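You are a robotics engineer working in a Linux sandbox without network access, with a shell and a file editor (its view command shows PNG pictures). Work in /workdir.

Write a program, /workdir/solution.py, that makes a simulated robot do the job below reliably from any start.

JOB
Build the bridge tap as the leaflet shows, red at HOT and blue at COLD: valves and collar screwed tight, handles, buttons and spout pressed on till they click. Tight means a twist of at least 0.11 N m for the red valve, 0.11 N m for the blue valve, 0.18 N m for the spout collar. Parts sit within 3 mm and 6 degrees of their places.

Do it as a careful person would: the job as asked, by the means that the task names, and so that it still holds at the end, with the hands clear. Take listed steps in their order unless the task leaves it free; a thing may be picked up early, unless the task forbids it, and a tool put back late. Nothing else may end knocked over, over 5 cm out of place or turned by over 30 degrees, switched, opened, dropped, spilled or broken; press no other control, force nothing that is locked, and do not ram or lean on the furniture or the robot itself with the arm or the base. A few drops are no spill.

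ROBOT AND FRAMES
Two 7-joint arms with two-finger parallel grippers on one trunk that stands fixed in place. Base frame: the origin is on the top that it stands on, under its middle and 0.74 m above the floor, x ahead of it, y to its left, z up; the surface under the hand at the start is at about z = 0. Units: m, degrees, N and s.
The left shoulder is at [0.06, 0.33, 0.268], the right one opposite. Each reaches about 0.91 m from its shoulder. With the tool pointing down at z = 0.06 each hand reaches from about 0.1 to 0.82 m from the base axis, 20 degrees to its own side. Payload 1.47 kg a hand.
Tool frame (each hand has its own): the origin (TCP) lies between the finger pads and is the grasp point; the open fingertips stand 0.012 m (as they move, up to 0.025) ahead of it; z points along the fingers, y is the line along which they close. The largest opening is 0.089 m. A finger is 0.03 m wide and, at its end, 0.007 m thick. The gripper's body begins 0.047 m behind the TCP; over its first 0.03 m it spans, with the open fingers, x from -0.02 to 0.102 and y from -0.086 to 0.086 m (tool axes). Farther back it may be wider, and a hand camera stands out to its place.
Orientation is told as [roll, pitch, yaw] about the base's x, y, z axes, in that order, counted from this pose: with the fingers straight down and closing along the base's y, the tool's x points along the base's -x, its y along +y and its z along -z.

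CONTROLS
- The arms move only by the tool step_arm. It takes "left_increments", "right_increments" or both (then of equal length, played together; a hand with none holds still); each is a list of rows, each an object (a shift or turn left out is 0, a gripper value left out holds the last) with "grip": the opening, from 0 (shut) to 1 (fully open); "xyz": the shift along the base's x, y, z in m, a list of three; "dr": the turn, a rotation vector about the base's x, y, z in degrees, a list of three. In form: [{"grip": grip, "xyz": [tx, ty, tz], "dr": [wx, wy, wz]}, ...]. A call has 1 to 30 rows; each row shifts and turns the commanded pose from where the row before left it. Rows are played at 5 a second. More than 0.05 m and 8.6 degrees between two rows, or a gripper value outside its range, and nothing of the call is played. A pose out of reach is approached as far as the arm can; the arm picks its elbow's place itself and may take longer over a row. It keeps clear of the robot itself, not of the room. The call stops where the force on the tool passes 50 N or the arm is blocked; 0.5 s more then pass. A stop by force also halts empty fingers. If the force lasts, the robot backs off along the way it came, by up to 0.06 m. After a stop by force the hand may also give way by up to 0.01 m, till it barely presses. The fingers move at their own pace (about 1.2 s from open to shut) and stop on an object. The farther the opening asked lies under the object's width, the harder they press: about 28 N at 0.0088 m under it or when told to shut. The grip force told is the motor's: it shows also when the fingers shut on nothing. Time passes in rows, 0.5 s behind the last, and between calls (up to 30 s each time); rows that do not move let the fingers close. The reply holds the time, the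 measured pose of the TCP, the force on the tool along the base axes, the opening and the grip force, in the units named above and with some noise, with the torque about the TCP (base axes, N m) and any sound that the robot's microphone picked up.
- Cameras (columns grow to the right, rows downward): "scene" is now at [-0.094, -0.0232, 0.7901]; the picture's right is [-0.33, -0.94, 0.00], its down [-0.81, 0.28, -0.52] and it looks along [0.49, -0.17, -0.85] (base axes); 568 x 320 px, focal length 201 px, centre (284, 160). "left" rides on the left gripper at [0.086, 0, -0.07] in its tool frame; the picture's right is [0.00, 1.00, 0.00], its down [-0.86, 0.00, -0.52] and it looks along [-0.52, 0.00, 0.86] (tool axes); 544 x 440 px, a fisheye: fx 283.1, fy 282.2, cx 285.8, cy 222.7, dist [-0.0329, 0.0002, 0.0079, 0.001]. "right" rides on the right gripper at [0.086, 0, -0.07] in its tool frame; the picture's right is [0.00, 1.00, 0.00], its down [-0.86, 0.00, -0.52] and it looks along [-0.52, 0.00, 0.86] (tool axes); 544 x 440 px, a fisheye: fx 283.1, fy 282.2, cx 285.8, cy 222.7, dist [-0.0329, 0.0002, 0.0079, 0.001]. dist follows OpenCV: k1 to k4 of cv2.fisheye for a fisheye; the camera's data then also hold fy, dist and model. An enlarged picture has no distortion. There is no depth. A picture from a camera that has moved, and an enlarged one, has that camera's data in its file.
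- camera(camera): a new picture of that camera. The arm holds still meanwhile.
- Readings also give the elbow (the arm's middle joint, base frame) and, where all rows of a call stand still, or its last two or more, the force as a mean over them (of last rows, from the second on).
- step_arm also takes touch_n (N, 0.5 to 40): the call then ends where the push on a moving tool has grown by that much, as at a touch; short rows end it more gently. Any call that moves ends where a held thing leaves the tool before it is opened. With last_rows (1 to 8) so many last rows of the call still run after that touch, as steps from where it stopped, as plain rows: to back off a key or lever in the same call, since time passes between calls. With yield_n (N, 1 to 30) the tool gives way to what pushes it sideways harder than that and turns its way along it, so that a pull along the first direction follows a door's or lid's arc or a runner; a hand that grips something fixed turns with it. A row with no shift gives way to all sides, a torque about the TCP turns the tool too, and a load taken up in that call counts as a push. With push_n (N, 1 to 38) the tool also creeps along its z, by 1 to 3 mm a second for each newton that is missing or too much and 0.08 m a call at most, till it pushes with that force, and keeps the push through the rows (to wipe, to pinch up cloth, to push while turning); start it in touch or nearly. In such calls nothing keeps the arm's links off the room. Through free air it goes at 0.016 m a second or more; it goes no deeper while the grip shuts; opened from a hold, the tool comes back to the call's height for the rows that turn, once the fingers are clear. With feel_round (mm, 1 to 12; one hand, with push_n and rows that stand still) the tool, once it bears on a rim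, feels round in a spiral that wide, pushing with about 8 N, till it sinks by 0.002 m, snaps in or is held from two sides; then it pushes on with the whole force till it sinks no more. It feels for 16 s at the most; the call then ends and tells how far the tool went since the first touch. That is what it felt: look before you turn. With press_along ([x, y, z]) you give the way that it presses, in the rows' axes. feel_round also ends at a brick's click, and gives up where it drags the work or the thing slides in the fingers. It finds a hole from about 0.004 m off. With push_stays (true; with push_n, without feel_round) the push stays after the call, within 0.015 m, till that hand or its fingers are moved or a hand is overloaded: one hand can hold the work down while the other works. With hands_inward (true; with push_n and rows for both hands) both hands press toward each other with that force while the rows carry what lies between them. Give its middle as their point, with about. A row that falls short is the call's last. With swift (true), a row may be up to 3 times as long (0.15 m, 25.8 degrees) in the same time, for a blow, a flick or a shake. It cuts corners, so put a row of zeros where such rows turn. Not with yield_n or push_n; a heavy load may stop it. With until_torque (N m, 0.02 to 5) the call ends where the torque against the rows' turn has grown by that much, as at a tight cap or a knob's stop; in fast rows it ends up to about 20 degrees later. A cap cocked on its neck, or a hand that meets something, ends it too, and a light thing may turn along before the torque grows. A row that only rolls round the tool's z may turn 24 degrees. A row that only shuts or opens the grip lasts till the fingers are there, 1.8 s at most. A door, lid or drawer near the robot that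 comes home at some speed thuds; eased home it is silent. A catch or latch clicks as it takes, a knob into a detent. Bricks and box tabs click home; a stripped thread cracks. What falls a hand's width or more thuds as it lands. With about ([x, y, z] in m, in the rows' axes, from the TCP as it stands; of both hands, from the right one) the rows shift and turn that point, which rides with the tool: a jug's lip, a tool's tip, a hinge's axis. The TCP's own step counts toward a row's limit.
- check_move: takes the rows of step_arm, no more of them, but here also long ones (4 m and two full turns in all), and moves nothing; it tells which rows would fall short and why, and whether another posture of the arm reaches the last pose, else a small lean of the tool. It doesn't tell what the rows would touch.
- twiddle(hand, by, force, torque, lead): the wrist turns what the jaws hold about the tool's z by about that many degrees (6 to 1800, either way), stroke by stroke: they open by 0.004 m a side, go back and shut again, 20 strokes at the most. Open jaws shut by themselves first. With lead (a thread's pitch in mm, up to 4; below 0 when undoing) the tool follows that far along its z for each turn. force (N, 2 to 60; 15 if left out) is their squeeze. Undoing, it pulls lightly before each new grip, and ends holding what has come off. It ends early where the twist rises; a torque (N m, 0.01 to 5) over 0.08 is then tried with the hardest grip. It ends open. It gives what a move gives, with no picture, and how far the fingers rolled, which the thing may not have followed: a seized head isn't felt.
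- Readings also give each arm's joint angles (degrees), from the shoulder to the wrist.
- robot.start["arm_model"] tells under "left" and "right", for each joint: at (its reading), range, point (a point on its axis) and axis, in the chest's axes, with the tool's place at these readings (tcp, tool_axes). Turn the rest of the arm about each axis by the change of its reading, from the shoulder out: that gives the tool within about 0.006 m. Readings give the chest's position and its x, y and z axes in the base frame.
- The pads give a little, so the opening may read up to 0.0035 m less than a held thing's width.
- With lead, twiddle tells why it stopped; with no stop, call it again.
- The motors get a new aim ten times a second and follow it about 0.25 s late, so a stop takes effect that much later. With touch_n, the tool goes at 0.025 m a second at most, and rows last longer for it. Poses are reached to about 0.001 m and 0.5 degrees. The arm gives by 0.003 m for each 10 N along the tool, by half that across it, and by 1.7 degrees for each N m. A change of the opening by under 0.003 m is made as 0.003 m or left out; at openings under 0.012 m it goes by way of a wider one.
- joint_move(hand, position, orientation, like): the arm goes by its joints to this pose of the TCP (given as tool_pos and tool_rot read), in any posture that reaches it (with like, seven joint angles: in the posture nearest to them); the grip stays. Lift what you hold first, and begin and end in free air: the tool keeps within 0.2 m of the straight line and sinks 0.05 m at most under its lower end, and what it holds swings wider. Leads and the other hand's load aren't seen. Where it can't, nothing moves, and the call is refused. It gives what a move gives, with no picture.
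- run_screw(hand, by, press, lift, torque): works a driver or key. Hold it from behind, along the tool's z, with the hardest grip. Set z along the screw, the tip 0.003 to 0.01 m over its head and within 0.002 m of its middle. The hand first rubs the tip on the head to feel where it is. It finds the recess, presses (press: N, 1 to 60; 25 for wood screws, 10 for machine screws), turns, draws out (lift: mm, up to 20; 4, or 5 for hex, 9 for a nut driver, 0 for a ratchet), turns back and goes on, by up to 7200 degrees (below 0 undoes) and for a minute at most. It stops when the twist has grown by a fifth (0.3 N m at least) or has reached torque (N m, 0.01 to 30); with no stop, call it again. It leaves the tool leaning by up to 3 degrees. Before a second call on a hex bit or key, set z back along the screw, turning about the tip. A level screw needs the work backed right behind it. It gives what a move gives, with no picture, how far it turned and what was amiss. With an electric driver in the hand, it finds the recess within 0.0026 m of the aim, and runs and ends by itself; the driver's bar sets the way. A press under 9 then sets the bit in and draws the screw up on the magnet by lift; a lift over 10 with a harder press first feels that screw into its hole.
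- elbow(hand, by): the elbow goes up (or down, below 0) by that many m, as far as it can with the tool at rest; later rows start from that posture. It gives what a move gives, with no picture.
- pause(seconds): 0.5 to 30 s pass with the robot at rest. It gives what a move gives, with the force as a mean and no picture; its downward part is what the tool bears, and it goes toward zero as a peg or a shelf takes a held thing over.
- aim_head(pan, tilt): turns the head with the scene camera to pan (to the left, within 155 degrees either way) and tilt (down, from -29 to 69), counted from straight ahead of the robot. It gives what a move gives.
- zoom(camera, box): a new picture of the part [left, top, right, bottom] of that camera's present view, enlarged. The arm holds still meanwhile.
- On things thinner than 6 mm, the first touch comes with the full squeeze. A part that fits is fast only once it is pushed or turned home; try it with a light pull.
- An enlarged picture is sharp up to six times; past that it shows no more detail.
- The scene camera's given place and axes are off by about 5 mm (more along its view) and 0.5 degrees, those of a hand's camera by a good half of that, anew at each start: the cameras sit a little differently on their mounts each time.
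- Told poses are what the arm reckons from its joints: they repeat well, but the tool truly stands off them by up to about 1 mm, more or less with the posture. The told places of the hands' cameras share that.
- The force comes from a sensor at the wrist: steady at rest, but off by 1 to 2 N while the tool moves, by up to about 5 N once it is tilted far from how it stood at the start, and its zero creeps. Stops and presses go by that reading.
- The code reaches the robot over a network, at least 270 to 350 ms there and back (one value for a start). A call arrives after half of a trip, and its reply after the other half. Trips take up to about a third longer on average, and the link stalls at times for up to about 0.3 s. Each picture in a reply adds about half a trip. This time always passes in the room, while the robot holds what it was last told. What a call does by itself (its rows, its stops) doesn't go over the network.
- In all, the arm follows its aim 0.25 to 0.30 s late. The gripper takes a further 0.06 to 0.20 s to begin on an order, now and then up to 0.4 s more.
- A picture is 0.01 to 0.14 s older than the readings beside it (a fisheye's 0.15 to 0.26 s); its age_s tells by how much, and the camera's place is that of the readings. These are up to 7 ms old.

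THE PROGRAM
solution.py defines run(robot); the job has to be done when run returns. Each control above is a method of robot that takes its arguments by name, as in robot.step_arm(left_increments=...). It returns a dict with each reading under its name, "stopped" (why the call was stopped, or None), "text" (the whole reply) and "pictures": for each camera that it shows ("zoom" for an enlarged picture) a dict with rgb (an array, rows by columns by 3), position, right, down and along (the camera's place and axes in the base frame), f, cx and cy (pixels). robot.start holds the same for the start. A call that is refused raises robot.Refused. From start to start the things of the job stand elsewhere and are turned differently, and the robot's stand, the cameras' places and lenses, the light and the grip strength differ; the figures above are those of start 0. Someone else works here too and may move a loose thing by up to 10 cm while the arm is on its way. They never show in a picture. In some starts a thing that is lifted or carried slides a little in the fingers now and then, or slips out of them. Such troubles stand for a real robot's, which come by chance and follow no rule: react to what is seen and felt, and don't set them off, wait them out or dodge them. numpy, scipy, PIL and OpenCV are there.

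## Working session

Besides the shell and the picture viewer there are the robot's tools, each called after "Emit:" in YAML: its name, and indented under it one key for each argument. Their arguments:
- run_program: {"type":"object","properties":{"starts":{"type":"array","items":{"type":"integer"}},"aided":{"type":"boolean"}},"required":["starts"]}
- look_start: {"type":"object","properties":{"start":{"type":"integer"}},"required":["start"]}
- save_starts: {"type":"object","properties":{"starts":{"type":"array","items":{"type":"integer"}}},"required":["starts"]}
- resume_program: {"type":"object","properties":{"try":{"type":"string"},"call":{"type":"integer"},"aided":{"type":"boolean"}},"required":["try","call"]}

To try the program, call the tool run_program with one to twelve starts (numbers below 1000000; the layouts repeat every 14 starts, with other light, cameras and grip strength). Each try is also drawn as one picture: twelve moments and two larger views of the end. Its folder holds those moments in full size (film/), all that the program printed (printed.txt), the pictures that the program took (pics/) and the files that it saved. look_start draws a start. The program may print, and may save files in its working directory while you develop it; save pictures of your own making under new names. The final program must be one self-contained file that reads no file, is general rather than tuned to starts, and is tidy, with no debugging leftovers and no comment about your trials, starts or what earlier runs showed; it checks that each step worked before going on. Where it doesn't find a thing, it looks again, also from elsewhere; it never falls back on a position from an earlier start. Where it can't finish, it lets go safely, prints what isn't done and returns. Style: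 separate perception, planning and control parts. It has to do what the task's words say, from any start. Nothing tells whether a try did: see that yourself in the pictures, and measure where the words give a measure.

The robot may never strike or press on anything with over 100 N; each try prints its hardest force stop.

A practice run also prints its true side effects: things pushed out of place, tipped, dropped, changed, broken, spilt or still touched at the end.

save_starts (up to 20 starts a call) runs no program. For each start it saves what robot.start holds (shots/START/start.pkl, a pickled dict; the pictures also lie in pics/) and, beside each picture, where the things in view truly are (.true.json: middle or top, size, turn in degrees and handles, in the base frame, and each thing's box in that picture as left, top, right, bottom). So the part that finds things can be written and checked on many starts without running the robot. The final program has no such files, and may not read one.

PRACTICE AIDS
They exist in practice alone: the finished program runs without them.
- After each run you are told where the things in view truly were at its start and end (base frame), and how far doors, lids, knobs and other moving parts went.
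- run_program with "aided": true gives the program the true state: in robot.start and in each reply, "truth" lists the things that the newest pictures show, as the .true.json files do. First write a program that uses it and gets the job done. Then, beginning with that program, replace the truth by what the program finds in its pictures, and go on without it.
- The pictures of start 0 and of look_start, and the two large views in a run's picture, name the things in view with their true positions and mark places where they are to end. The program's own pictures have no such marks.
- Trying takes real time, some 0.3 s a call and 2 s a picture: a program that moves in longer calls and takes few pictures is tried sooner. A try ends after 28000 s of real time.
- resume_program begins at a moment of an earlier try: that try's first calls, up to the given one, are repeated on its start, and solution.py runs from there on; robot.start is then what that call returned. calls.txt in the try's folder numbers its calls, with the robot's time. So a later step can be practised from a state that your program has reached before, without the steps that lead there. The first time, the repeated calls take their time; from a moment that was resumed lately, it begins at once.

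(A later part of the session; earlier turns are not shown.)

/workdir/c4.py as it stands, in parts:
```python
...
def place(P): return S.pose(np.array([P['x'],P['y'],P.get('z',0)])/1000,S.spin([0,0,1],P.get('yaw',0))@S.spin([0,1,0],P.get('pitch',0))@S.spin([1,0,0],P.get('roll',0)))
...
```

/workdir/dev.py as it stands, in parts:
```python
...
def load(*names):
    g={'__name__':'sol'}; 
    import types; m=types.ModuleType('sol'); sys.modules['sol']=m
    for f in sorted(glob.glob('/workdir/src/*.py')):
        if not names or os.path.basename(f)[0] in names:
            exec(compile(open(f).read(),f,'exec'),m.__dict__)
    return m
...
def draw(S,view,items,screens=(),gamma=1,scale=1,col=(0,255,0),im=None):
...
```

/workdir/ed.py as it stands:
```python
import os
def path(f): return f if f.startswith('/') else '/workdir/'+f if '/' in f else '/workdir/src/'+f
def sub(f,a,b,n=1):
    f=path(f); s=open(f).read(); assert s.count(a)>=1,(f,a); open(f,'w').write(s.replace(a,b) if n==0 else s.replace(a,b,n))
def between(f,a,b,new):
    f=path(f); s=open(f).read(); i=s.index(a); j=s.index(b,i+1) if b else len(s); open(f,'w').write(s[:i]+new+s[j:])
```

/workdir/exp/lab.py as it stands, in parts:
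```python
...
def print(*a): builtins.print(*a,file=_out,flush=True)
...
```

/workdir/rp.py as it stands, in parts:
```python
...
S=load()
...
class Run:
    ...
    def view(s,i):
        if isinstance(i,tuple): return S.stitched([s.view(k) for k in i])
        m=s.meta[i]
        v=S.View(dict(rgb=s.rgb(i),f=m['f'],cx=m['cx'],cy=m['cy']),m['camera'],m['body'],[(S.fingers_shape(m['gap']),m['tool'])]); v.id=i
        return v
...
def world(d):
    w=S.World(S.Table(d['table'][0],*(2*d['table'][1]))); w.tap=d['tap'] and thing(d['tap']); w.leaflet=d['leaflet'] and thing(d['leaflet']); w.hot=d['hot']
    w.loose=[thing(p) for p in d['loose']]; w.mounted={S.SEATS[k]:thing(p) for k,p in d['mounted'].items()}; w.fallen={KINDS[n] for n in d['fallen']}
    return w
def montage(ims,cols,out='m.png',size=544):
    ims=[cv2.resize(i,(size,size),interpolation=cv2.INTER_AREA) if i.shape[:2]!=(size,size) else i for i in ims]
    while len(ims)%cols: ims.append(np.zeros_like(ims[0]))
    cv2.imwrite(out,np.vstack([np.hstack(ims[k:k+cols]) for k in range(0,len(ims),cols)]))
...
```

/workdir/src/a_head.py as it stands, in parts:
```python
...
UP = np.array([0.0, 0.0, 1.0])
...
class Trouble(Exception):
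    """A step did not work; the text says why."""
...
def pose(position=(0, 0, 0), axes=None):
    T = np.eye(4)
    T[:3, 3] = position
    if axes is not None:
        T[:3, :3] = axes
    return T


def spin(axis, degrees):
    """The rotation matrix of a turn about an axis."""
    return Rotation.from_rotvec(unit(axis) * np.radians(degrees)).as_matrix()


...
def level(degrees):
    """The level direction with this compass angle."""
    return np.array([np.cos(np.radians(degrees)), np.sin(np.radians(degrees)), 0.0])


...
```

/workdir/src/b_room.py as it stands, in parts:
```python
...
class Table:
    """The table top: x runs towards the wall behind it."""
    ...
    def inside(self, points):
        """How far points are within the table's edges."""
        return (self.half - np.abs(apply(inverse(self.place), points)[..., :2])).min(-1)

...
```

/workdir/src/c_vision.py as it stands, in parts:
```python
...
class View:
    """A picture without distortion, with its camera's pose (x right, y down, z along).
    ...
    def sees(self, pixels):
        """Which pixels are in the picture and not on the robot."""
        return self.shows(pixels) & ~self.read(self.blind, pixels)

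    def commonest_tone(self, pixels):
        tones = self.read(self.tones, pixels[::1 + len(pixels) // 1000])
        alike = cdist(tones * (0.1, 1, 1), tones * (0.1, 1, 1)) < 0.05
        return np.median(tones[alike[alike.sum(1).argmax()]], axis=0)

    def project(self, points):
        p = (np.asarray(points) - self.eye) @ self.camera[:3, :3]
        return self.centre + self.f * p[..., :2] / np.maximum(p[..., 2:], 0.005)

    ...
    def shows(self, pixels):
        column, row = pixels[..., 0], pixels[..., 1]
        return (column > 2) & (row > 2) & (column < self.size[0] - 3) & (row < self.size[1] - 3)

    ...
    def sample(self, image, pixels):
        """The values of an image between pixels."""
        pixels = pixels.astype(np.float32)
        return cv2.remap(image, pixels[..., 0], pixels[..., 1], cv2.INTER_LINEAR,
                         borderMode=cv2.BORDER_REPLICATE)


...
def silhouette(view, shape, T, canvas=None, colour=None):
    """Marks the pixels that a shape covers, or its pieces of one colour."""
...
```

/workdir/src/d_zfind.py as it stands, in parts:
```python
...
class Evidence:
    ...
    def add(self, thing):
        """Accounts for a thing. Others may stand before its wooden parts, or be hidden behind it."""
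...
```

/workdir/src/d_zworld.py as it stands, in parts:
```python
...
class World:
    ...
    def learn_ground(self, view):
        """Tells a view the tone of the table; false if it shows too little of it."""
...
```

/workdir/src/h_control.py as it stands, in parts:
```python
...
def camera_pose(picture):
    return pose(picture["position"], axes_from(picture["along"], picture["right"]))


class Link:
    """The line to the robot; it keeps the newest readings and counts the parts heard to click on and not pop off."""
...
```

```bash
cd /workdir; export OMP_NUM_THREADS=1 OPENBLAS_NUM_THREADS=1; ls runs/040_start86 | head -20; cat > t60.py <<'E'
from rp import *
r=Run('040_start86')
e=[e for e in r.events if e['kind']=='update'][0]
w=world(e['world']); print(w.table.place.round(3), w.table.half)
p=np.array([0.308,-0.688,0]); print('inside',w.table.inside(p))
n=0
for e in r.events:
    if e['kind']=='update':
        i=e['view']; m=r.meta[i if not isinstance(i,tuple) else i[0]]
        if isinstance(i,tuple):
            eye=m['camera'][:3,3]
            if np.linalg.norm(eye[:2]-p[:2])<0.45: print(i,eye.round(2)); n+=1
            if n>12: break
E
python t60.py; cat dev.py | head -40
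```

```text
calls.txt
film
film.png
log.pkl
moves.txt
out.txt
pics
printed.txt
solution.py
[[ 1.     0.017  0.     0.344]
 [-0.017  1.     0.    -0.086]
 [ 0.     0.     1.     0.   ]
 [ 0.     0.     0.     1.   ]] [0.42  0.545]
inside -0.057519873084914575
(19, 20, 21, 22) [ 0.34 -0.35  0.5 ]
(27, 28, 29, 30) [ 0.34 -0.49  0.5 ]
(133, 134, 135, 136) [ 0.34 -0.49  0.5 ]
(162, 163, 164, 165) [ 0.2  -0.49  0.36]
(174, 175, 176, 177) [ 0.34 -0.35  0.5 ]
(182, 183, 184, 185) [ 0.34 -0.35  0.5 ]
(186, 187, 188, 189) [ 0.61 -0.5   0.5 ]
(198, 199, 200, 201) [ 0.2  -0.49  0.36]
(206, 207, 208, 209) [ 0.47 -0.49  0.36]
(227, 228, 229, 230) [ 0.34 -0.35  0.5 ]
(231, 232, 233, 234) [ 0.34 -0.49  0.5 ]
(255, 256, 257, 258) [ 0.2  -0.49  0.36]
(263, 264, 265, 266) [ 0.61 -0.49  0.36]
import glob,pickle,numpy as np,cv2,sys,os
def load(*names):
    g={'__name__':'sol'}; 
    import types; m=types.ModuleType('sol'); sys.modules['sol']=m
    for f in sorted(glob.glob('/workdir/src/*.py')):
        if not names or os.path.basename(f)[0] in names:
            exec(compile(open(f).read(),f,'exec'),m.__dict__)
    return m
def told(p):
    T=np.eye(4);R=np.column_stack([p['right'],p['down'],p['along']]);u,_,v=np.linalg.svd(R);T[:3,:3]=u@v;T[:3,3]=p['position'];return T
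from scipy.spatial.transform import Rotation as Rot
def tool(st,h):
    T=np.eye(4);T[:3,:3]=Rot.from_euler('xyz',st[h+'_tool_rot'],degrees=True).as_matrix()@np.diag([-1.,1,-1]);T[:3,3]=st[h+'_tool_pos'];return T
def draw(S,view,items,screens=(),gamma=1,scale=1,col=(0,255,0),im=None):
    if im is None:
        im=(255*np.clip(view.rgb[...,::-1]/255.,0,1)**gamma).astype(np.uint8).copy()
        if scale!=1: im=cv2.resize(im,None,fx=scale,fy=scale,interpolation=cv2.INTER_CUBIC)
    for it in items:
        px=it if isinstance(it,np.ndarray) else S.Trace(view,it[0],it[1],screens,most=1500).pixels(it[1])
        for u in px: cv2.circle(im,tuple((((u+0.5)*scale-0.5)*16).astype(int)),8,col,-1,cv2.LINE_AA,4)
    return im
```

```bash
cd /workdir; export OMP_NUM_THREADS=1 OPENBLAS_NUM_THREADS=1; ls runs/040_start86/pics | head -5;  ls runs/040_start86/film; cat > t61.py <<'E'
from rp import *
r=Run('040_start86')
v=r.view((27,28,29,30)); a=draw(S,v,[],gamma=0.8)
b=cv2.imread(r.dir+'/pics/000_scene.png')
b=cv2.resize(b,None,fx=1.8,fy=1.8,interpolation=cv2.INTER_CUBIC)
a=cv2.resize(a,(b.shape[0],b.shape[0]),interpolation=cv2.INTER_AREA)
cv2.imwrite('m.png',np.hstack([a,b]))
E
python t61.py
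```

```text
000_left.json
000_left.png
000_right.json
000_right.png
000_scene.json
00_0s.png
01_88s.png
02_164s.png
03_316s.png
04_596s.png
05_829s.png
06_1133s.png
07_1418s.png
08_1945s.png
09_2654s.png
10_2945s.png
11_3319s.png
```

View /workdir/m.png

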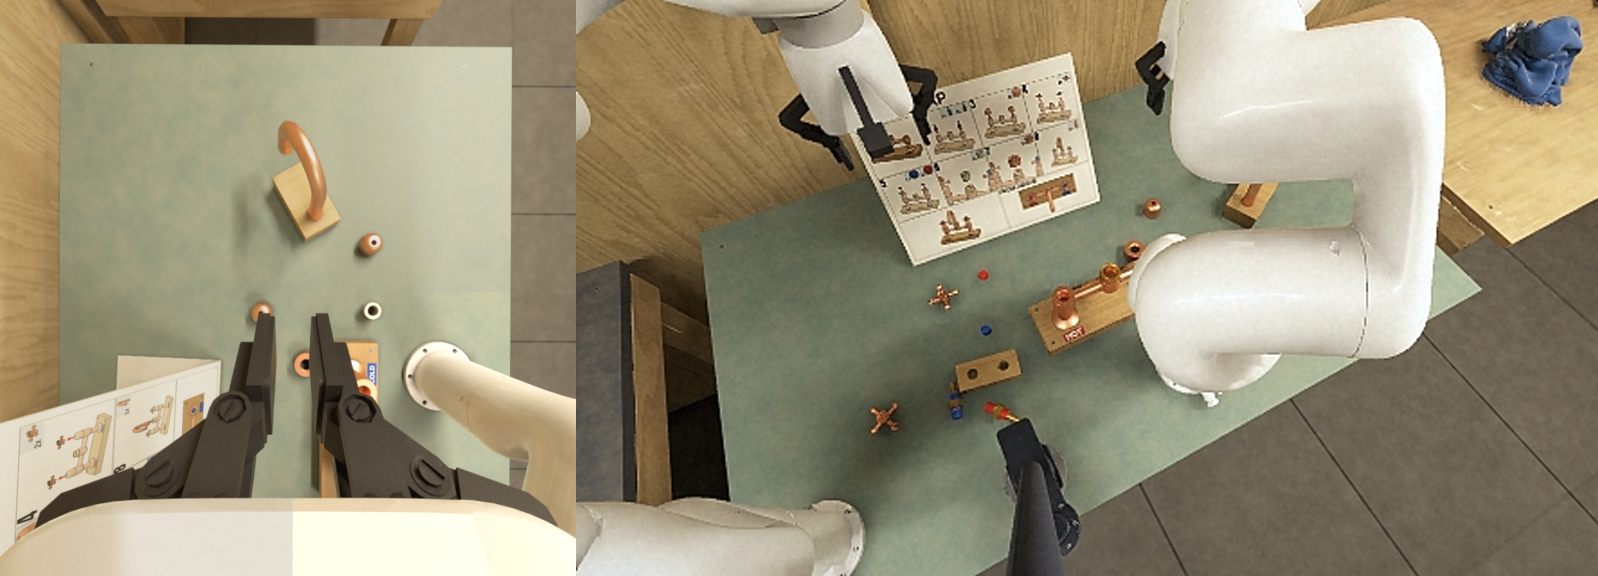

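```bash
cd /workdir; export OMP_NUM_THREADS=1 OPENBLAS_NUM_THREADS=1; cat > t62.py <<'E'
from rp import *
import json
rows=[]
for d in sorted(glob.glob('runs/0[34]*_start*')):
    if not os.path.exists(d+'/log.pkl'): continue
    try: L=pickle.load(open(d+'/log.pkl','rb'))
    except Exception: continue
    e=[e for e in L['events'] if e['kind']=='update']
    if not e: continue
    T,h=e[0]['world']['table']; n=int(d.split('start')[1])
    rows.append((n%14,n,np.degrees(np.arctan2(T[1,0],T[0,0])).round(1),T[:2,3].round(2),(2*h).round(2)))
seen=set()
for r in sorted(rows,key=lambda r:r[:2]):
    if r[1] in seen: continue
    seen.add(r[1]); print(*r)
E
python t62.py; grep -n "def commonest_tone" -A14 src/c_vision.py; grep -n "tones" src/*.py
```

```text
0 70 45.5 [ 0.39 -0.21] [0.85 1.44]
0 84 45.5 [ 0.4  -0.21] [0.85 1.45]
1 1 0.0 [ 0.33 -0.05] [0.82 1.38]
1 71 -0.5 [ 0.34 -0.05] [0.84 1.4 ]
1 85 0.5 [ 0.35 -0.05] [0.83 1.39]
2 2 -0.5 [ 0.33 -0.26] [0.83 1.4 ]
2 30 -0.5 [ 0.34 -0.24] [0.85 1.4 ]
2 72 0.5 [ 0.33 -0.24] [0.84 1.38]
2 86 -1.0 [ 0.34 -0.09] [0.84 1.09]
3 3 45.0 [ 0.39 -0.21] [0.85 1.43]
3 31 44.5 [ 0.39 -0.21] [0.85 1.43]
3 73 45.0 [ 0.39 -0.2 ] [0.86 1.43]
3 87 45.5 [ 0.39 -0.21] [0.85 1.44]
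4 32 0.0 [ 0.35 -0.04] [0.84 1.4 ]
4 74 0.0 [ 0.35 -0.04] [0.84 1.4 ]
4 88 0.5 [ 0.34 -0.04] [0.84 1.4 ]
5 5 -0.5 [ 0.33 -0.15] [0.83 1.4 ]
5 33 0.0 [ 0.35 -0.13] [0.84 1.36]
5 75 0.0 [ 0.34 -0.16] [0.84 1.39]
5 89 -1.0 [ 0.33 -0.17] [0.84 1.43]
6 34 -0.5 [ 0.35 -0.04] [0.86 1.42]
6 48 -0.5 [ 0.35 -0.05] [0.85 1.4 ]
6 62 0.5 [ 0.33 -0.05] [0.83 1.43]
6 76 0.0 [ 0.33 -0.06] [0.82 1.4 ]
7 35 0.0 [ 0.35 -0.26] [0.85 1.41]
7 63 -0.5 [ 0.33 -0.25] [0.84 1.4 ]
7 77 0.5 [ 0.34 -0.25] [0.84 1.4 ]
8 36 54.5 [ 0.4  -0.24] [0.75 1.43]
8 78 44.5 [ 0.38 -0.2 ] [0.85 1.42]
9 37 -0.5 [ 0.32 -0.25] [0.84 1.42]
9 79 0.0 [ 0.36 -0.25] [0.86 1.43]
10 38 0.5 [ 0.34 -0.06] [0.84 1.39]
10 52 -0.5 [ 0.33 -0.06] [0.84 1.4 ]
10 66 0.5 [ 0.35 -0.05] [0.86 1.42]
10 80 0.0 [ 0.33 -0.03] [0.83 1.38]
11 39 -0.5 [ 0.34 -0.24] [0.84 1.41]
11 81 -0.5 [ 0.34 -0.25] [0.84 1.4 ]
12 40 -0.5 [ 0.35 -0.23] [0.85 1.4 ]
12 82 0.0 [ 0.34 -0.25] [0.85 1.4 ]
13 41 -1.0 [ 0.35 -0.25] [0.85 1.42]
13 83 0.0 [ 0.28 -0.26] [0.71 1.41]
79:    def commonest_tone(self, pixels):
80-        tones = self.read(self.tones, pixels[::1 + len(pixels) // 1000])
81-        alike = cdist(tones * (0.1, 1, 1), tones * (0.1, 1, 1)) < 0.05
82-        return np.median(tones[alike[alike.sum(1).argmax()]], axis=0)
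83-
84-    def project(self, points):
85-        p = (np.asarray(points) - self.eye) @ self.camera[:3, :3]
86-        return self.centre + self.f * p[..., :2] / np.maximum(p[..., 2:], 0.005)
87-
88-    def rays(self, pixels):
89-        xy = (np.asarray(pixels, float) - self.centre) / self.f
90-        return unit(np.concatenate([xy, np.ones_like(xy[..., :1])], -1) @ self.camera[:3, :3].T)
91-
92-    def shows(self, pixels):
93-        column, row = pixels[..., 0], pixels[..., 1]
src/c_vision.py:30:    def tones(self):
src/c_vision.py:39:        light, ratios = self.tones[..., 0] - self.ground[0], self.tones[..., 1:] - self.ground[1:]
src/c_vision.py:56:        """The change of the tones along columns and rows over a distance of so many pixels; the newest are kept."""
src/c_vision.py:60:            slope = self.slopes[blur] = np.empty(self.tones.shape[:2] + (2, 3), np.float16)
src/c_vision.py:62:                soft = cv2.GaussianBlur(self.tones[..., k], (0, 0), blur) * (2.5 * blur)
src/c_vision.py:80:        tones = self.read(self.tones, pixels[::1 + len(pixels) // 1000])
src/c_vision.py:81:        alike = cdist(tones * (0.1, 1, 1), tones * (0.1, 1, 1)) < 0.05
src/c_vision.py:82:        return np.median(tones[alike[alike.sum(1).argmax()]], axis=0)
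src/c_vision.py:211:        tones = sum(self.view.sample(self.view.tones, line + along * s) for s in (-1.2, 0, 1.2)) / 3
src/c_vision.py:212:        strength = np.linalg.norm(tones[:, 2:] - tones[:, :-2], axis=2)
src/d_table.py:14:    alike = np.linalg.norm((view.tones - tone) * (0.1, 1, 1), axis=2) < 0.085
src/f_plan.py:50:    def stepping_stones(self, start, goal):
src/f_plan.py:52:        ends, stones = np.array([start, goal]), []
src/f_plan.py:58:            stones += list(postures[reached])
src/f_plan.py:61:        return np.vstack([*stones, *hubs, np.linspace(start, goal, 5)[1:-1]])
src/f_plan.py:69:        nodes, new, tested = np.array([start, goal]), self.stepping_stones(start, goal), {}
```

Emit:
save_starts:
  starts: [36,82,83,84,86]

```text
shots/36: start.pkl, pics/000_scene.true.json, pics/000_right.true.json, pics/000_left.true.json
shots/82: start.pkl, pics/000_scene.true.json, pics/000_right.true.json, pics/000_left.true.json
shots/83: start.pkl, pics/000_scene.true.json, pics/000_right.true.json, pics/000_left.true.json
shots/84: start.pkl, pics/000_scene.true.json, pics/000_right.true.json, pics/000_left.true.json
shots/86: start.pkl, pics/000_scene.true.json, pics/000_right.true.json, pics/000_left.true.json
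```

```bash
cd /workdir; sed -n 1,125p src/c_vision.py; grep -n "table" src/[e-j]*.py exp/*.py | grep -v "^src/i_crew" | cut -c1-170
```

```text
# ======================================================================
# PERCEPTION
# ======================================================================

# Each colour as a stretch between two pairs of colour ratios, counted from the table's, and its width.
HUES = {"table": ((0, 0), (0.1, 0.07), 0.08), "copper": ((0.12, -0.015), (0.72, 0.215), 0.09),
        "wood": ((0.22, 0.11), (0.42, 0.2), 0.065), "brass": ((0.15, 0.13), (0.4, 0.36), 0.12),
        "red": ((0.75, 0), (1.7, 0.13), 0.17), "blue": ((-0.15, -0.24), (-0.8, -0.52), 0.17),
        "white": ((0.02, -0.08), (0.16, 0), 0.08), "paper": ((0.1, -0.04), (0.24, 0.06), 0.075)}


class View:
    """A picture without distortion, with its camera's pose (x right, y down, z along).

    body holds spheres that covered the robot when it was taken, screens the shapes and poses
    of the fingers in front of the camera, and ground the tone that the table has for this camera.
    """

    def __init__(self, picture, camera, body=np.zeros((0, 4)), screens=(), ground=None):
        self.rgb, self.camera, self.body, self.screens = picture["rgb"], camera, body, tuple(screens)
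        self.f, self.centre = picture["f"], np.array([picture["cx"], picture["cy"]]) - 0.5
        self.size, self.ground, self.slopes = np.array(self.rgb.shape[1::-1]), ground, {}
        self.mast = [(MAST, np.eye(4))] if len(body) else []

    @property
    def eye(self):
        return self.camera[:3, 3]

    def tones(self):
        """Brightness and two colour ratios, on a log scale so that shade matters little."""
        log = cv2.GaussianBlur(np.log(self.rgb.astype(np.float32) + 24), (0, 0), 0.8)
        r, g, b = np.moveaxis(log, 2, 0)
        return np.dstack([(r + g + b) / 3 * 0.6, (r - g) * 1.3, (g - b) * 0.7])

    def likeness(self):
        """For each pixel and each of the colours, how much it looks like it: 0 to 1."""
        light, ratios = self.tones[..., 0] - self.ground[0], self.tones[..., 1:] - self.ground[1:]
        maps = {"dark": np.clip(-(light + 0.45) / 0.15, 0, 1)}
        for colour, (start, end, width) in HUES.items():
            off, run = ratios - np.float32(start), np.float32(end) - np.float32(start)
            off -= np.clip(off @ run / (run @ run), 0, 1)[..., None] * run
            maps[colour] = 1 / (1 + ((off[..., 0] ** 2 + off[..., 1] ** 2) / width ** 2) ** 2)
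        reach = min(int(0.035 * self.f / self.eye[2]), 120)
        around = cv2.medianBlur(np.uint8(np.clip(light * 100 + 128, 0, 255)), 2 * reach + 1)
        bright = np.clip((light - (around.astype(np.float32) - 128) / 100 - 0.03) / 0.07, 0, 1)
        maps["table"] = np.maximum(maps["table"] * (1 - 0.8 * bright), 0.5 * maps["dark"])
        for metal in ("copper", "brass"):
            maps[metal] = np.maximum(maps[metal], 0.9 * bright * maps["white"])
        maps["paper"] = np.maximum(maps["paper"], 0.6 * (1 - maps["table"]))
        maps["white"] = np.maximum(maps["white"] * (0.6 + 0.4 * bright) * (1 - maps["dark"]), 0.9 * maps["table"])
        return np.dstack([np.float16(maps.pop(colour)) for colour in COLOURS])

    def slope(self, blur):
        """The change of the tones along columns and rows over a distance of so many pixels; the newest are kept."""
        blur = float(max(1, round(blur)))
        if blur not in self.slopes:
            self.slopes = dict(list(self.slopes.items())[-(1 if self.size[0] > 600 else 4):])
            slope = self.slopes[blur] = np.empty(self.tones.shape[:2] + (2, 3), np.float16)
            for k in range(3):
                soft = cv2.GaussianBlur(self.tones[..., k], (0, 0), blur) * (2.5 * blur)
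                slope[..., 0, k], slope[..., 1, k] = np.gradient(soft, axis=(1, 0))
        return self.slopes[blur]

    def blind(self):
        """Where the robot's arms and its mast are in the picture."""
        rays = self.rays(np.stack(np.meshgrid(*(np.arange(1.5, n, 4) for n in self.size)), -1))
        ends = self.eye + rays * np.minimum(self.eye[2] / np.maximum(-rays[..., 2:], 1e-3), 3)
        mask = np.uint8([blocked(self.eye, row, self.body + (0, 0, 0, 0.003)) for row in ends])
        mask = cv2.resize(mask, tuple(self.size), interpolation=cv2.INTER_NEAREST)
        return silhouette(self, MAST, np.eye(4), mask) > 0

    def sees(self, pixels):
        """Which pixels are in the picture and not on the robot."""
        return self.shows(pixels) & ~self.read(self.blind, pixels)

    def commonest_tone(self, pixels):
        tones = self.read(self.tones, pixels[::1 + len(pixels) // 1000])
        alike = cdist(tones * (0.1, 1, 1), tones * (0.1, 1, 1)) < 0.05
        return np.median(tones[alike[alike.sum(1).argmax()]], axis=0)

    def project(self, points):
        p = (np.asarray(points) - self.eye) @ self.camera[:3, :3]
        return self.centre + self.f * p[..., :2] / np.maximum(p[..., 2:], 0.005)

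    def rays(self, pixels):
        xy = (np.asarray(pixels, float) - self.centre) / self.f
        return unit(np.concatenate([xy, np.ones_like(xy[..., :1])], -1) @ self.camera[:3, :3].T)

    def shows(self, pixels):
        column, row = pixels[..., 0], pixels[..., 1]
        return (column > 2) & (row > 2) & (column < self.size[0] - 3) & (row < self.size[1] - 3)

    def scale(self, point):
        """Pixels for each metre at this point."""
        return self.f / max((point - self.eye) @ self.camera[:3, 2], 0.02)

    def read(self, image, pixels):
        """The values of an image at the nearest pixels."""
        whole = np.clip(pixels + 0.5, 0, self.size - 1).astype(int)
        values = image[whole[..., 1], whole[..., 0]]
        return np.float32(values) if image.dtype == np.float16 else values

    def sample(self, image, pixels):
        """The values of an image between pixels."""
        pixels = pixels.astype(np.float32)
        return cv2.remap(image, pixels[..., 0], pixels[..., 1], cv2.INTER_LINEAR,
                         borderMode=cv2.BORDER_REPLICATE)


def blocked(eye, points, spheres):
    """Which points one of the spheres hides from an eye."""
    spheres = spheres[np.linalg.norm(spheres[:, :3] - eye, axis=1) > spheres[:, 3] + 0.012]
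    towards, radii, sight = np.float32(spheres[:, :3] - eye), np.float32(spheres[:, 3]), np.float32(points - eye)
    along = np.float32(unit(sight)) @ towards.T
    nearest = np.clip(along, 0, np.linalg.norm(sight, axis=-1, keepdims=True))
    return ((towards ** 2).sum(1) + nearest * (nearest - 2 * along) < radii ** 2).any(-1)


def stitched(views):
    """One view made of several that were taken from one place, with their exposures evened out."""
    first = views[0]
    corners = np.vstack([first.project(view.eye + view.rays([(3, 3), view.size - 4])) for view in views])
src/e_arm.py:6:# Postures with the arm in an upright plane and the tool pointing down, high over the table.
src/f_plan.py:4:    Elbow and hand stay above floor, for as long as it is not known what stands on the table.
src/g_grasp.py:158:def free_spots(table, obstacles, near, feet, avoid, count=5):
src/g_grasp.py:159:    """Places on the table with room around them: close to a point, far from the robot's feet, not at one to avoid."""
src/g_grasp.py:160:    cells = table.cells(0.02)
src/g_grasp.py:161:    cells = cells[(table.inside(cells) > 0.1) & (np.linalg.norm((cells - avoid)[:, :2], axis=1) > 0.03)]
src/g_grasp.py:173:    """Poses in which a shape is just over the table at these spots, turned in these ways and about the vertical."""
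src/g_grasp.py:179:    """Sets of poses in which a part may be let go on the table at these spots, the most useful first.
src/g_grasp.py:191:def plan_drag(thing, obstacles, table):
src/g_grasp.py:199:    gains = room.mean(0) + 0.3 * np.minimum(table.inside(top + shifts), 0.15)
src/g_look.py:6:    """Which points just above the table a hand's camera would see from a pose."""
src/g_look.py:38:def plan_berth(space, now, table, cells, weights):
src/g_look.py:39:    """A posture in which an arm waits, as little as can be in the way of work at these points of the table."""
src/g_look.py:45:    outside = np.maximum(-0.15 - table.inside(space.arm.tool(postures)[:, :3, 3]), 0)
src/j_job.py:19:    """Picks parts up, carries them and puts them down on the table."""
src/j_job.py:26:        """What stands on the table, with the robot's feet as posts of some radius."""
src/j_job.py:31:        return free_spots(self.world.table, self.obstacles(0.13), self.world.tap.place[:3, 3], self.feet, avoid)
src/j_job.py:117:        top, shifts = plan_drag(thing, self.obstacles(0.07, thing), self.world.table)
src/j_job.py:241:    def to_table(self, thing, fine):
src/j_job.py:258:            for hand, transfer in (self.to_seat if direct else self.to_table)(thing, fine):
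src/j_job.py:379:        If the fingers cannot right it, or if that was tried in vain, it is put on the table to be fetched anew.
exp/debug.py:11:def _state(w): return dict(table=(w.table.place, w.table.half), tap=w.tap and _pack(w.tap), leaflet=w.leaflet and _pack(w.leaflet), hot=w.hot, loose=[_pac
exp/lab.py:24:        s.table=Table(pose((0.33,-0.05,0)),0.84,1.4); s.tap=Thing(TAP,pose((0.23,-0.05,0)))
exp/lab.py:29:        return Space(h.arm,o.arm.spheres(o.joints,o.gap),s.table.blocks()+blocks_of([t for t in s.things if t not in without]),h.gap if gap is None else gap
exp/s1.py:4:    table=find_table(View(p,camera_pose(p),np.vstack([h.spheres for h in link.hands])))
exp/s1.py:5:    cells=table.cells(0.035); interest=np.exp(-(np.linalg.norm(cells-(0.25,-0.15,0),axis=1)/0.7)**2)
exp/s1.py:8:        t=time.process_time(); sp=Space(h.arm,h.other.spheres,table.blocks(),h.gap,floor=0.27)
exp/s1.py:9:        gain,q,seen=best_lookout(sp,h.joints,table,cells,interest); route=sp.route(h.joints,q,rng)
exp/s1.py:17:    pickle.dump(dict(log=log,table=(table.place,table.half)),open('log.pkl','wb'))
```

```bash
cd /workdir; export OMP_NUM_THREADS=1 OPENBLAS_NUM_THREADS=1; rm -rf src_ctx13; cp -r src src_ctx13; cat > src/d_table.py <<'E'
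PLANE_AXIS = np.arange(-1.5, 1.5, 0.01)
PLANE = np.stack(np.meshgrid(PLANE_AXIS, PLANE_AXIS, [0.0], indexing="ij"), -1)[:, :, 0]


def longest_gain(values):
    """The first and last index of the run of values with the greatest sum."""
    sums = np.r_[0, np.cumsum(values)]
    last = int((sums - np.minimum.accumulate(sums)).argmax())
    return int(sums[:last + 1].argmin()), max(last - 1, 0)


def table_votes(view):
    """For each point of the plane of the table top: above 0 if a view shows the table there, below 0 if it does not."""
    alike = np.linalg.norm((view.tones - view.ground) * np.float32((0.1, 1, 1)), axis=2) < 0.085
    hidden, pixels = np.uint8(view.blind), view.project(PLANE)
    for screen in view.screens:
        hidden = silhouette(view, *screen, hidden)
    return view.sample(np.float32(np.where(alike, 1, -0.7) * (hidden == 0)), pixels) * view.shows(pixels)


def find_table(votes, feet):
    """The table top: the rectangle with the most votes, stretched to where the robot's feet stand."""

    def best_at(yaw):
        index = np.float32((PLANE @ spin(UP, yaw).T - PLANE_AXIS[0]) / 0.01)
        cells = cv2.remap(np.float32(votes), index[..., 1], index[..., 0], cv2.INTER_LINEAR) - 0.02
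        y0, y1 = 120, 180
        for _ in range(3):
            x0, x1 = longest_gain(cells[:, y0:y1 + 1].sum(1))
            y0, y1 = longest_gain(cells[x0:x1 + 1].sum(0))
        return cells[x0:x1 + 1, y0:y1 + 1].sum(), yaw, PLANE_AXIS[[x0, y0]], PLANE_AXIS[[x1, y1]]

    yaw = max((best_at(yaw) for yaw in range(-45, 45, 3)), key=lambda found: found[0])[1]
    _, yaw, low, high = max((best_at(yaw + d / 2) for d in range(-5, 6)), key=lambda found: found[0])
    if (high - low).min() < 0.3:
        raise Trouble("the table was not found")
    feet = (feet @ spin(UP, yaw))[:, :2]
    low, high = np.minimum(low, feet.min(0) - 0.1), np.maximum(high, feet.max(0) + 0.1)
    centre, (depth, width) = spin(UP, yaw) @ np.r_[(low + high) / 2, 0], high - low + 0.01
    if depth > width:
        yaw, depth, width = yaw + 90, width, depth
    return Table(pose(centre, spin(UP, yaw if level(yaw) @ centre > 0 else yaw + 180)), depth, width)


E
grep -n "^def silhouette" -A16 src/c_vision.py
cat > t63.py <<'E'
from rp import *
import time
def desc(t): return '%.1f %s %s'%(np.degrees(np.arctan2(t.place[1,0],t.place[0,0])),t.place[:2,3].round(2),(2*t.half).round(2))
feet=np.array([[0.06,0.33,0.268],[0.06,-0.33,0.268]])
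for name in sys.argv[1:]:
    r=Run(name); n=int(name.split('start')[1]); votes=0
    if os.path.exists('shots/%d/start.pkl'%n):
        st=pickle.load(open('shots/%d/start.pkl'%n,'rb'))
        class R: start=st
        link=S.Link(R); p=st['pictures']['scene']
        v=S.View(p,S.camera_pose(p),np.vstack([h.spheres for h in link.hands]))
        near=v.project(S.PLANE[np.hypot(S.PLANE[...,0]-0.15,S.PLANE[...,1])<0.3]); v.ground=v.commonest_tone(near[v.sees(near)])
        votes=S.table_votes(v); print(n,'scene',desc(S.find_table(votes,feet)))
    k=0
    for e in r.events:
        if e['kind']=='update' and isinstance(e['view'],tuple):
            w=world(e['world']); v=r.view(e['view']); w.learn_ground(v); t=time.process_time()
            votes=votes+S.table_votes(v); print(n,'   ',e['view'][0],desc(S.find_table(votes,feet)),'%.1fs'%(time.process_time()-t)); k+=1
            if k>=4: break
E
python t63.py 040_start86 040_start83 040_start84 040_start82 $(ls runs | grep start36 | tail -1)
```

```text
143:def silhouette(view, shape, T, canvas=None, colour=None):
144-    """Marks the pixels that a shape covers, or its pieces of one colour."""
145-    canvas = np.zeros(view.rgb.shape[:2], np.uint8) if canvas is None else canvas
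146-    for lump in (apply(T, lump) for lump, its in shape.lumps if colour in (None, its)):
147-        depth = (lump - view.eye) @ view.camera[:3, 2] - 0.01
148-        ahead = depth > 0
149-        if not ahead.any() or np.linalg.norm(lump.mean(0) - view.eye) < np.ptp(lump, axis=0).min() / 2:
150-            continue
151-        share = (depth[ahead, None] / (depth[ahead, None] - depth[~ahead]))[..., None]
152-        cuts = lump[ahead, None] * (1 - share) + lump[~ahead] * share
153-        corners = view.project(np.vstack([lump[ahead], cuts.reshape(-1, 3)]))
154-        cv2.fillConvexPoly(canvas, cv2.convexHull((corners * 8).astype(np.int32)), 1, shift=3)
155-    return canvas
156-
157-
158-def unhidden(view, points, screens):
159-    """Which points the view shows, with neither the robot nor one of these shapes before them."""
86 scene 0.0 [ 0.35 -0.09] [0.84 1.09]
86     4 0.0 [ 0.34 -0.08] [0.82 1.08] 0.2s
86     11 0.0 [ 0.34 -0.15] [0.82 1.21] 0.1s
86     15 0.0 [ 0.34 -0.15] [0.85 1.21] 0.2s
86     19 0.0 [ 0.33 -0.15] [0.83 1.21] 0.2s
83 scene 0.0 [ 0.28 -0.26] [0.71 1.41]
83     4 0.0 [ 0.29 -0.26] [0.72 1.41] 0.2s
83     11 0.0 [ 0.28 -0.26] [0.73 1.41] 0.2s
84 scene 45.5 [ 0.4  -0.21] [0.85 1.45]
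84     4 44.5 [ 0.39 -0.21] [0.86 1.44] 0.2s
84     11 44.5 [ 0.39 -0.21] [0.86 1.44] 0.2s
84     15 44.5 [ 0.39 -0.21] [0.86 1.44] 0.2s
82 scene 0.0 [ 0.34 -0.25] [0.85 1.4 ]
82     4 0.0 [ 0.34 -0.25] [0.85 1.4 ] 0.2s
82     11 0.0 [ 0.34 -0.25] [0.85 1.4 ] 0.2s
82     15 0.0 [ 0.34 -0.25] [0.85 1.41] 0.2s
82     19 0.0 [ 0.34 -0.25] [0.85 1.41] 0.2s
36 scene 54.5 [ 0.4  -0.24] [0.75 1.43]
36     4 45.5 [ 0.39 -0.21] [0.85 1.44] 0.2s
36     11 45.5 [ 0.39 -0.21] [0.85 1.44] 0.2s
36     15 45.5 [ 0.39 -0.21] [0.85 1.44] 0.2s
36     19 45.5 [ 0.39 -0.21] [0.85 1.44] 0.2s
```

```bash
cd /workdir; export OMP_NUM_THREADS=1 OPENBLAS_NUM_THREADS=1; cat > t64.py <<'E'
from rp import *
ims=[]
def pic(vt): 
    im=np.zeros(vt.shape+(3,),np.uint8); im[...,1]=np.clip(vt,0,1)*255; im[...,2]=np.clip(-vt,0,1)*255
    return im[::-1,::-1][30:270,50:290].copy()
for name in sys.argv[1:]:
    r=Run(name); n=int(name.split('start')[1]); row=[]
    st=pickle.load(open('shots/%d/start.pkl'%n,'rb'))
    class R: start=st
    link=S.Link(R); p=st['pictures']['scene']
    v=S.View(p,S.camera_pose(p),np.vstack([h.spheres for h in link.hands]))
    near=v.project(S.PLANE[np.hypot(S.PLANE[...,0]-0.15,S.PLANE[...,1])<0.3]); v.ground=v.commonest_tone(near[v.sees(near)])
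    row.append(pic(S.table_votes(v)))
    for e in r.events:
        if e['kind']=='update' and isinstance(e['view'],tuple) and len(row)<6:
            w=world(e['world']); v=r.view(e['view']); w.learn_ground(v); row.append(pic(S.table_votes(v)))
    while len(row)<6: row.append(row[0]*0)
    ims+=row
montage(ims,6,size=260)
E
python t64.py 040_start86 040_start83
```

```text
(no output)
```

View /workdir/m.png

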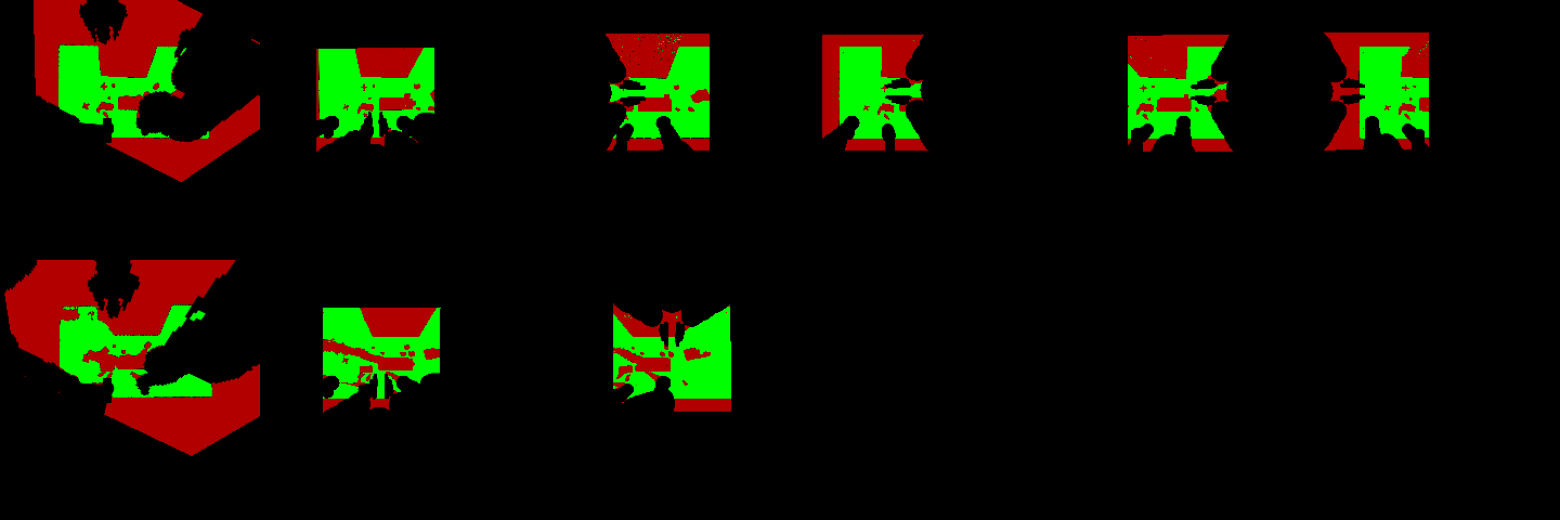

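```bash
cd /workdir; export OMP_NUM_THREADS=1 OPENBLAS_NUM_THREADS=1; python - <<'E'
from ed import *
sub('d_table.py','np.where(alike, 1, -0.7)','np.where(alike, 1, -0.35)')
sub('d_table.py','cv2.remap(np.float32(votes), index','cv2.remap(np.clip(votes, -0.35, 1), index')
E
sed -i 's/if k>=4: break/if k>=7: break/' t63.py
python t63.py 040_start86 040_start83 $(ls runs | grep start36 | tail -1) | cut -c1-60
cat > t65.py <<'E'
from rp import *
def desc(t): return '%.1f %s %s'%(np.degrees(np.arctan2(t.place[1,0],t.place[0,0])),t.place[:2,3].round(2),(2*t.half).round(2))
feet=np.array([[0.06,0.33,0.268],[0.06,-0.33,0.268]])
for n in list(range(15))+[76,36,82,83,84,86]:
    st=pickle.load(open('shots/%d/start.pkl'%n,'rb'))
    class R: start=st
    link=S.Link(R); p=st['pictures']['scene']
    v=S.View(p,S.camera_pose(p),np.vstack([h.spheres for h in link.hands]))
    near=v.project(S.PLANE[np.hypot(S.PLANE[...,0]-0.15,S.PLANE[...,1])<0.3]); v.ground=v.commonest_tone(near[v.sees(near)])
    votes=S.table_votes(v); print(n,'scene',desc(S.find_table(votes,feet)),votes.dtype)
E
python t65.py
```

```text
86 scene -1.0 [ 0.35 -0.09] [0.85 1.09]
86     4 0.0 [ 0.35 -0.09] [0.85 1.09] 0.2s
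86     11 0.0 [ 0.35 -0.15] [0.86 1.21] 0.2s
86     15 0.0 [ 0.34 -0.15] [0.85 1.21] 0.2s
86     19 0.0 [ 0.34 -0.15] [0.85 1.21] 0.2s
86     23 0.0 [ 0.34 -0.15] [0.85 1.21] 0.2s
86     27 0.0 [ 0.34 -0.24] [0.85 1.4 ] 0.2s
86     31 0.0 [ 0.34 -0.24] [0.85 1.4 ] 0.1s
83 scene 0.0 [ 0.35 -0.26] [0.84 1.41]
83     4 0.0 [ 0.35 -0.26] [0.84 1.41] 0.1s
83     11 0.0 [ 0.34 -0.26] [0.85 1.41] 0.1s
36 scene 47.0 [ 0.4  -0.21] [0.84 1.44]
36     4 45.5 [ 0.4 -0.2] [0.86 1.44] 0.1s
36     11 45.5 [ 0.4 -0.2] [0.86 1.44] 0.1s
36     15 45.5 [ 0.4 -0.2] [0.86 1.44] 0.1s
36     19 45.5 [ 0.4  -0.21] [0.86 1.45] 0.1s
36     24 45.5 [ 0.4  -0.21] [0.86 1.45] 0.1s
0 scene 45.0 [ 0.39 -0.2 ] [0.86 1.42] float32
1 scene 0.0 [ 0.33 -0.05] [0.83 1.38] float32
2 scene 0.0 [ 0.33 -0.25] [0.84 1.4 ] float32
3 scene 45.0 [ 0.39 -0.2 ] [0.86 1.43] float32
4 scene 1.0 [ 0.34 -0.05] [0.84 1.39] float32
5 scene 0.0 [ 0.34 -0.15] [0.84 1.39] float32
6 scene 0.0 [ 0.35 -0.05] [0.84 1.4 ] float32
7 scene 0.0 [ 0.33 -0.26] [0.84 1.39] float32
8 scene 44.5 [ 0.39 -0.2 ] [0.86 1.42] float32
9 scene 0.0 [ 0.34 -0.25] [0.84 1.41] float32
10 scene 0.0 [ 0.34 -0.03] [0.84 1.41] float32
11 scene 0.0 [ 0.35 -0.25] [0.85 1.41] float32
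12 scene 0.0 [ 0.34 -0.25] [0.84 1.38] float32
13 scene 0.0 [ 0.34 -0.24] [0.85 1.39] float32
14 scene 44.5 [ 0.38 -0.2 ] [0.86 1.41] float32
76 scene 0.0 [ 0.34 -0.06] [0.84 1.4 ] float32
36 scene 47.0 [ 0.4  -0.21] [0.84 1.44] float32
82 scene 0.0 [ 0.34 -0.25] [0.85 1.4 ] float32
83 scene 0.0 [ 0.35 -0.26] [0.84 1.41] float32
84 scene 45.5 [ 0.4  -0.21] [0.85 1.45] float32
86 scene -1.0 [ 0.35 -0.09] [0.85 1.09] float32
```

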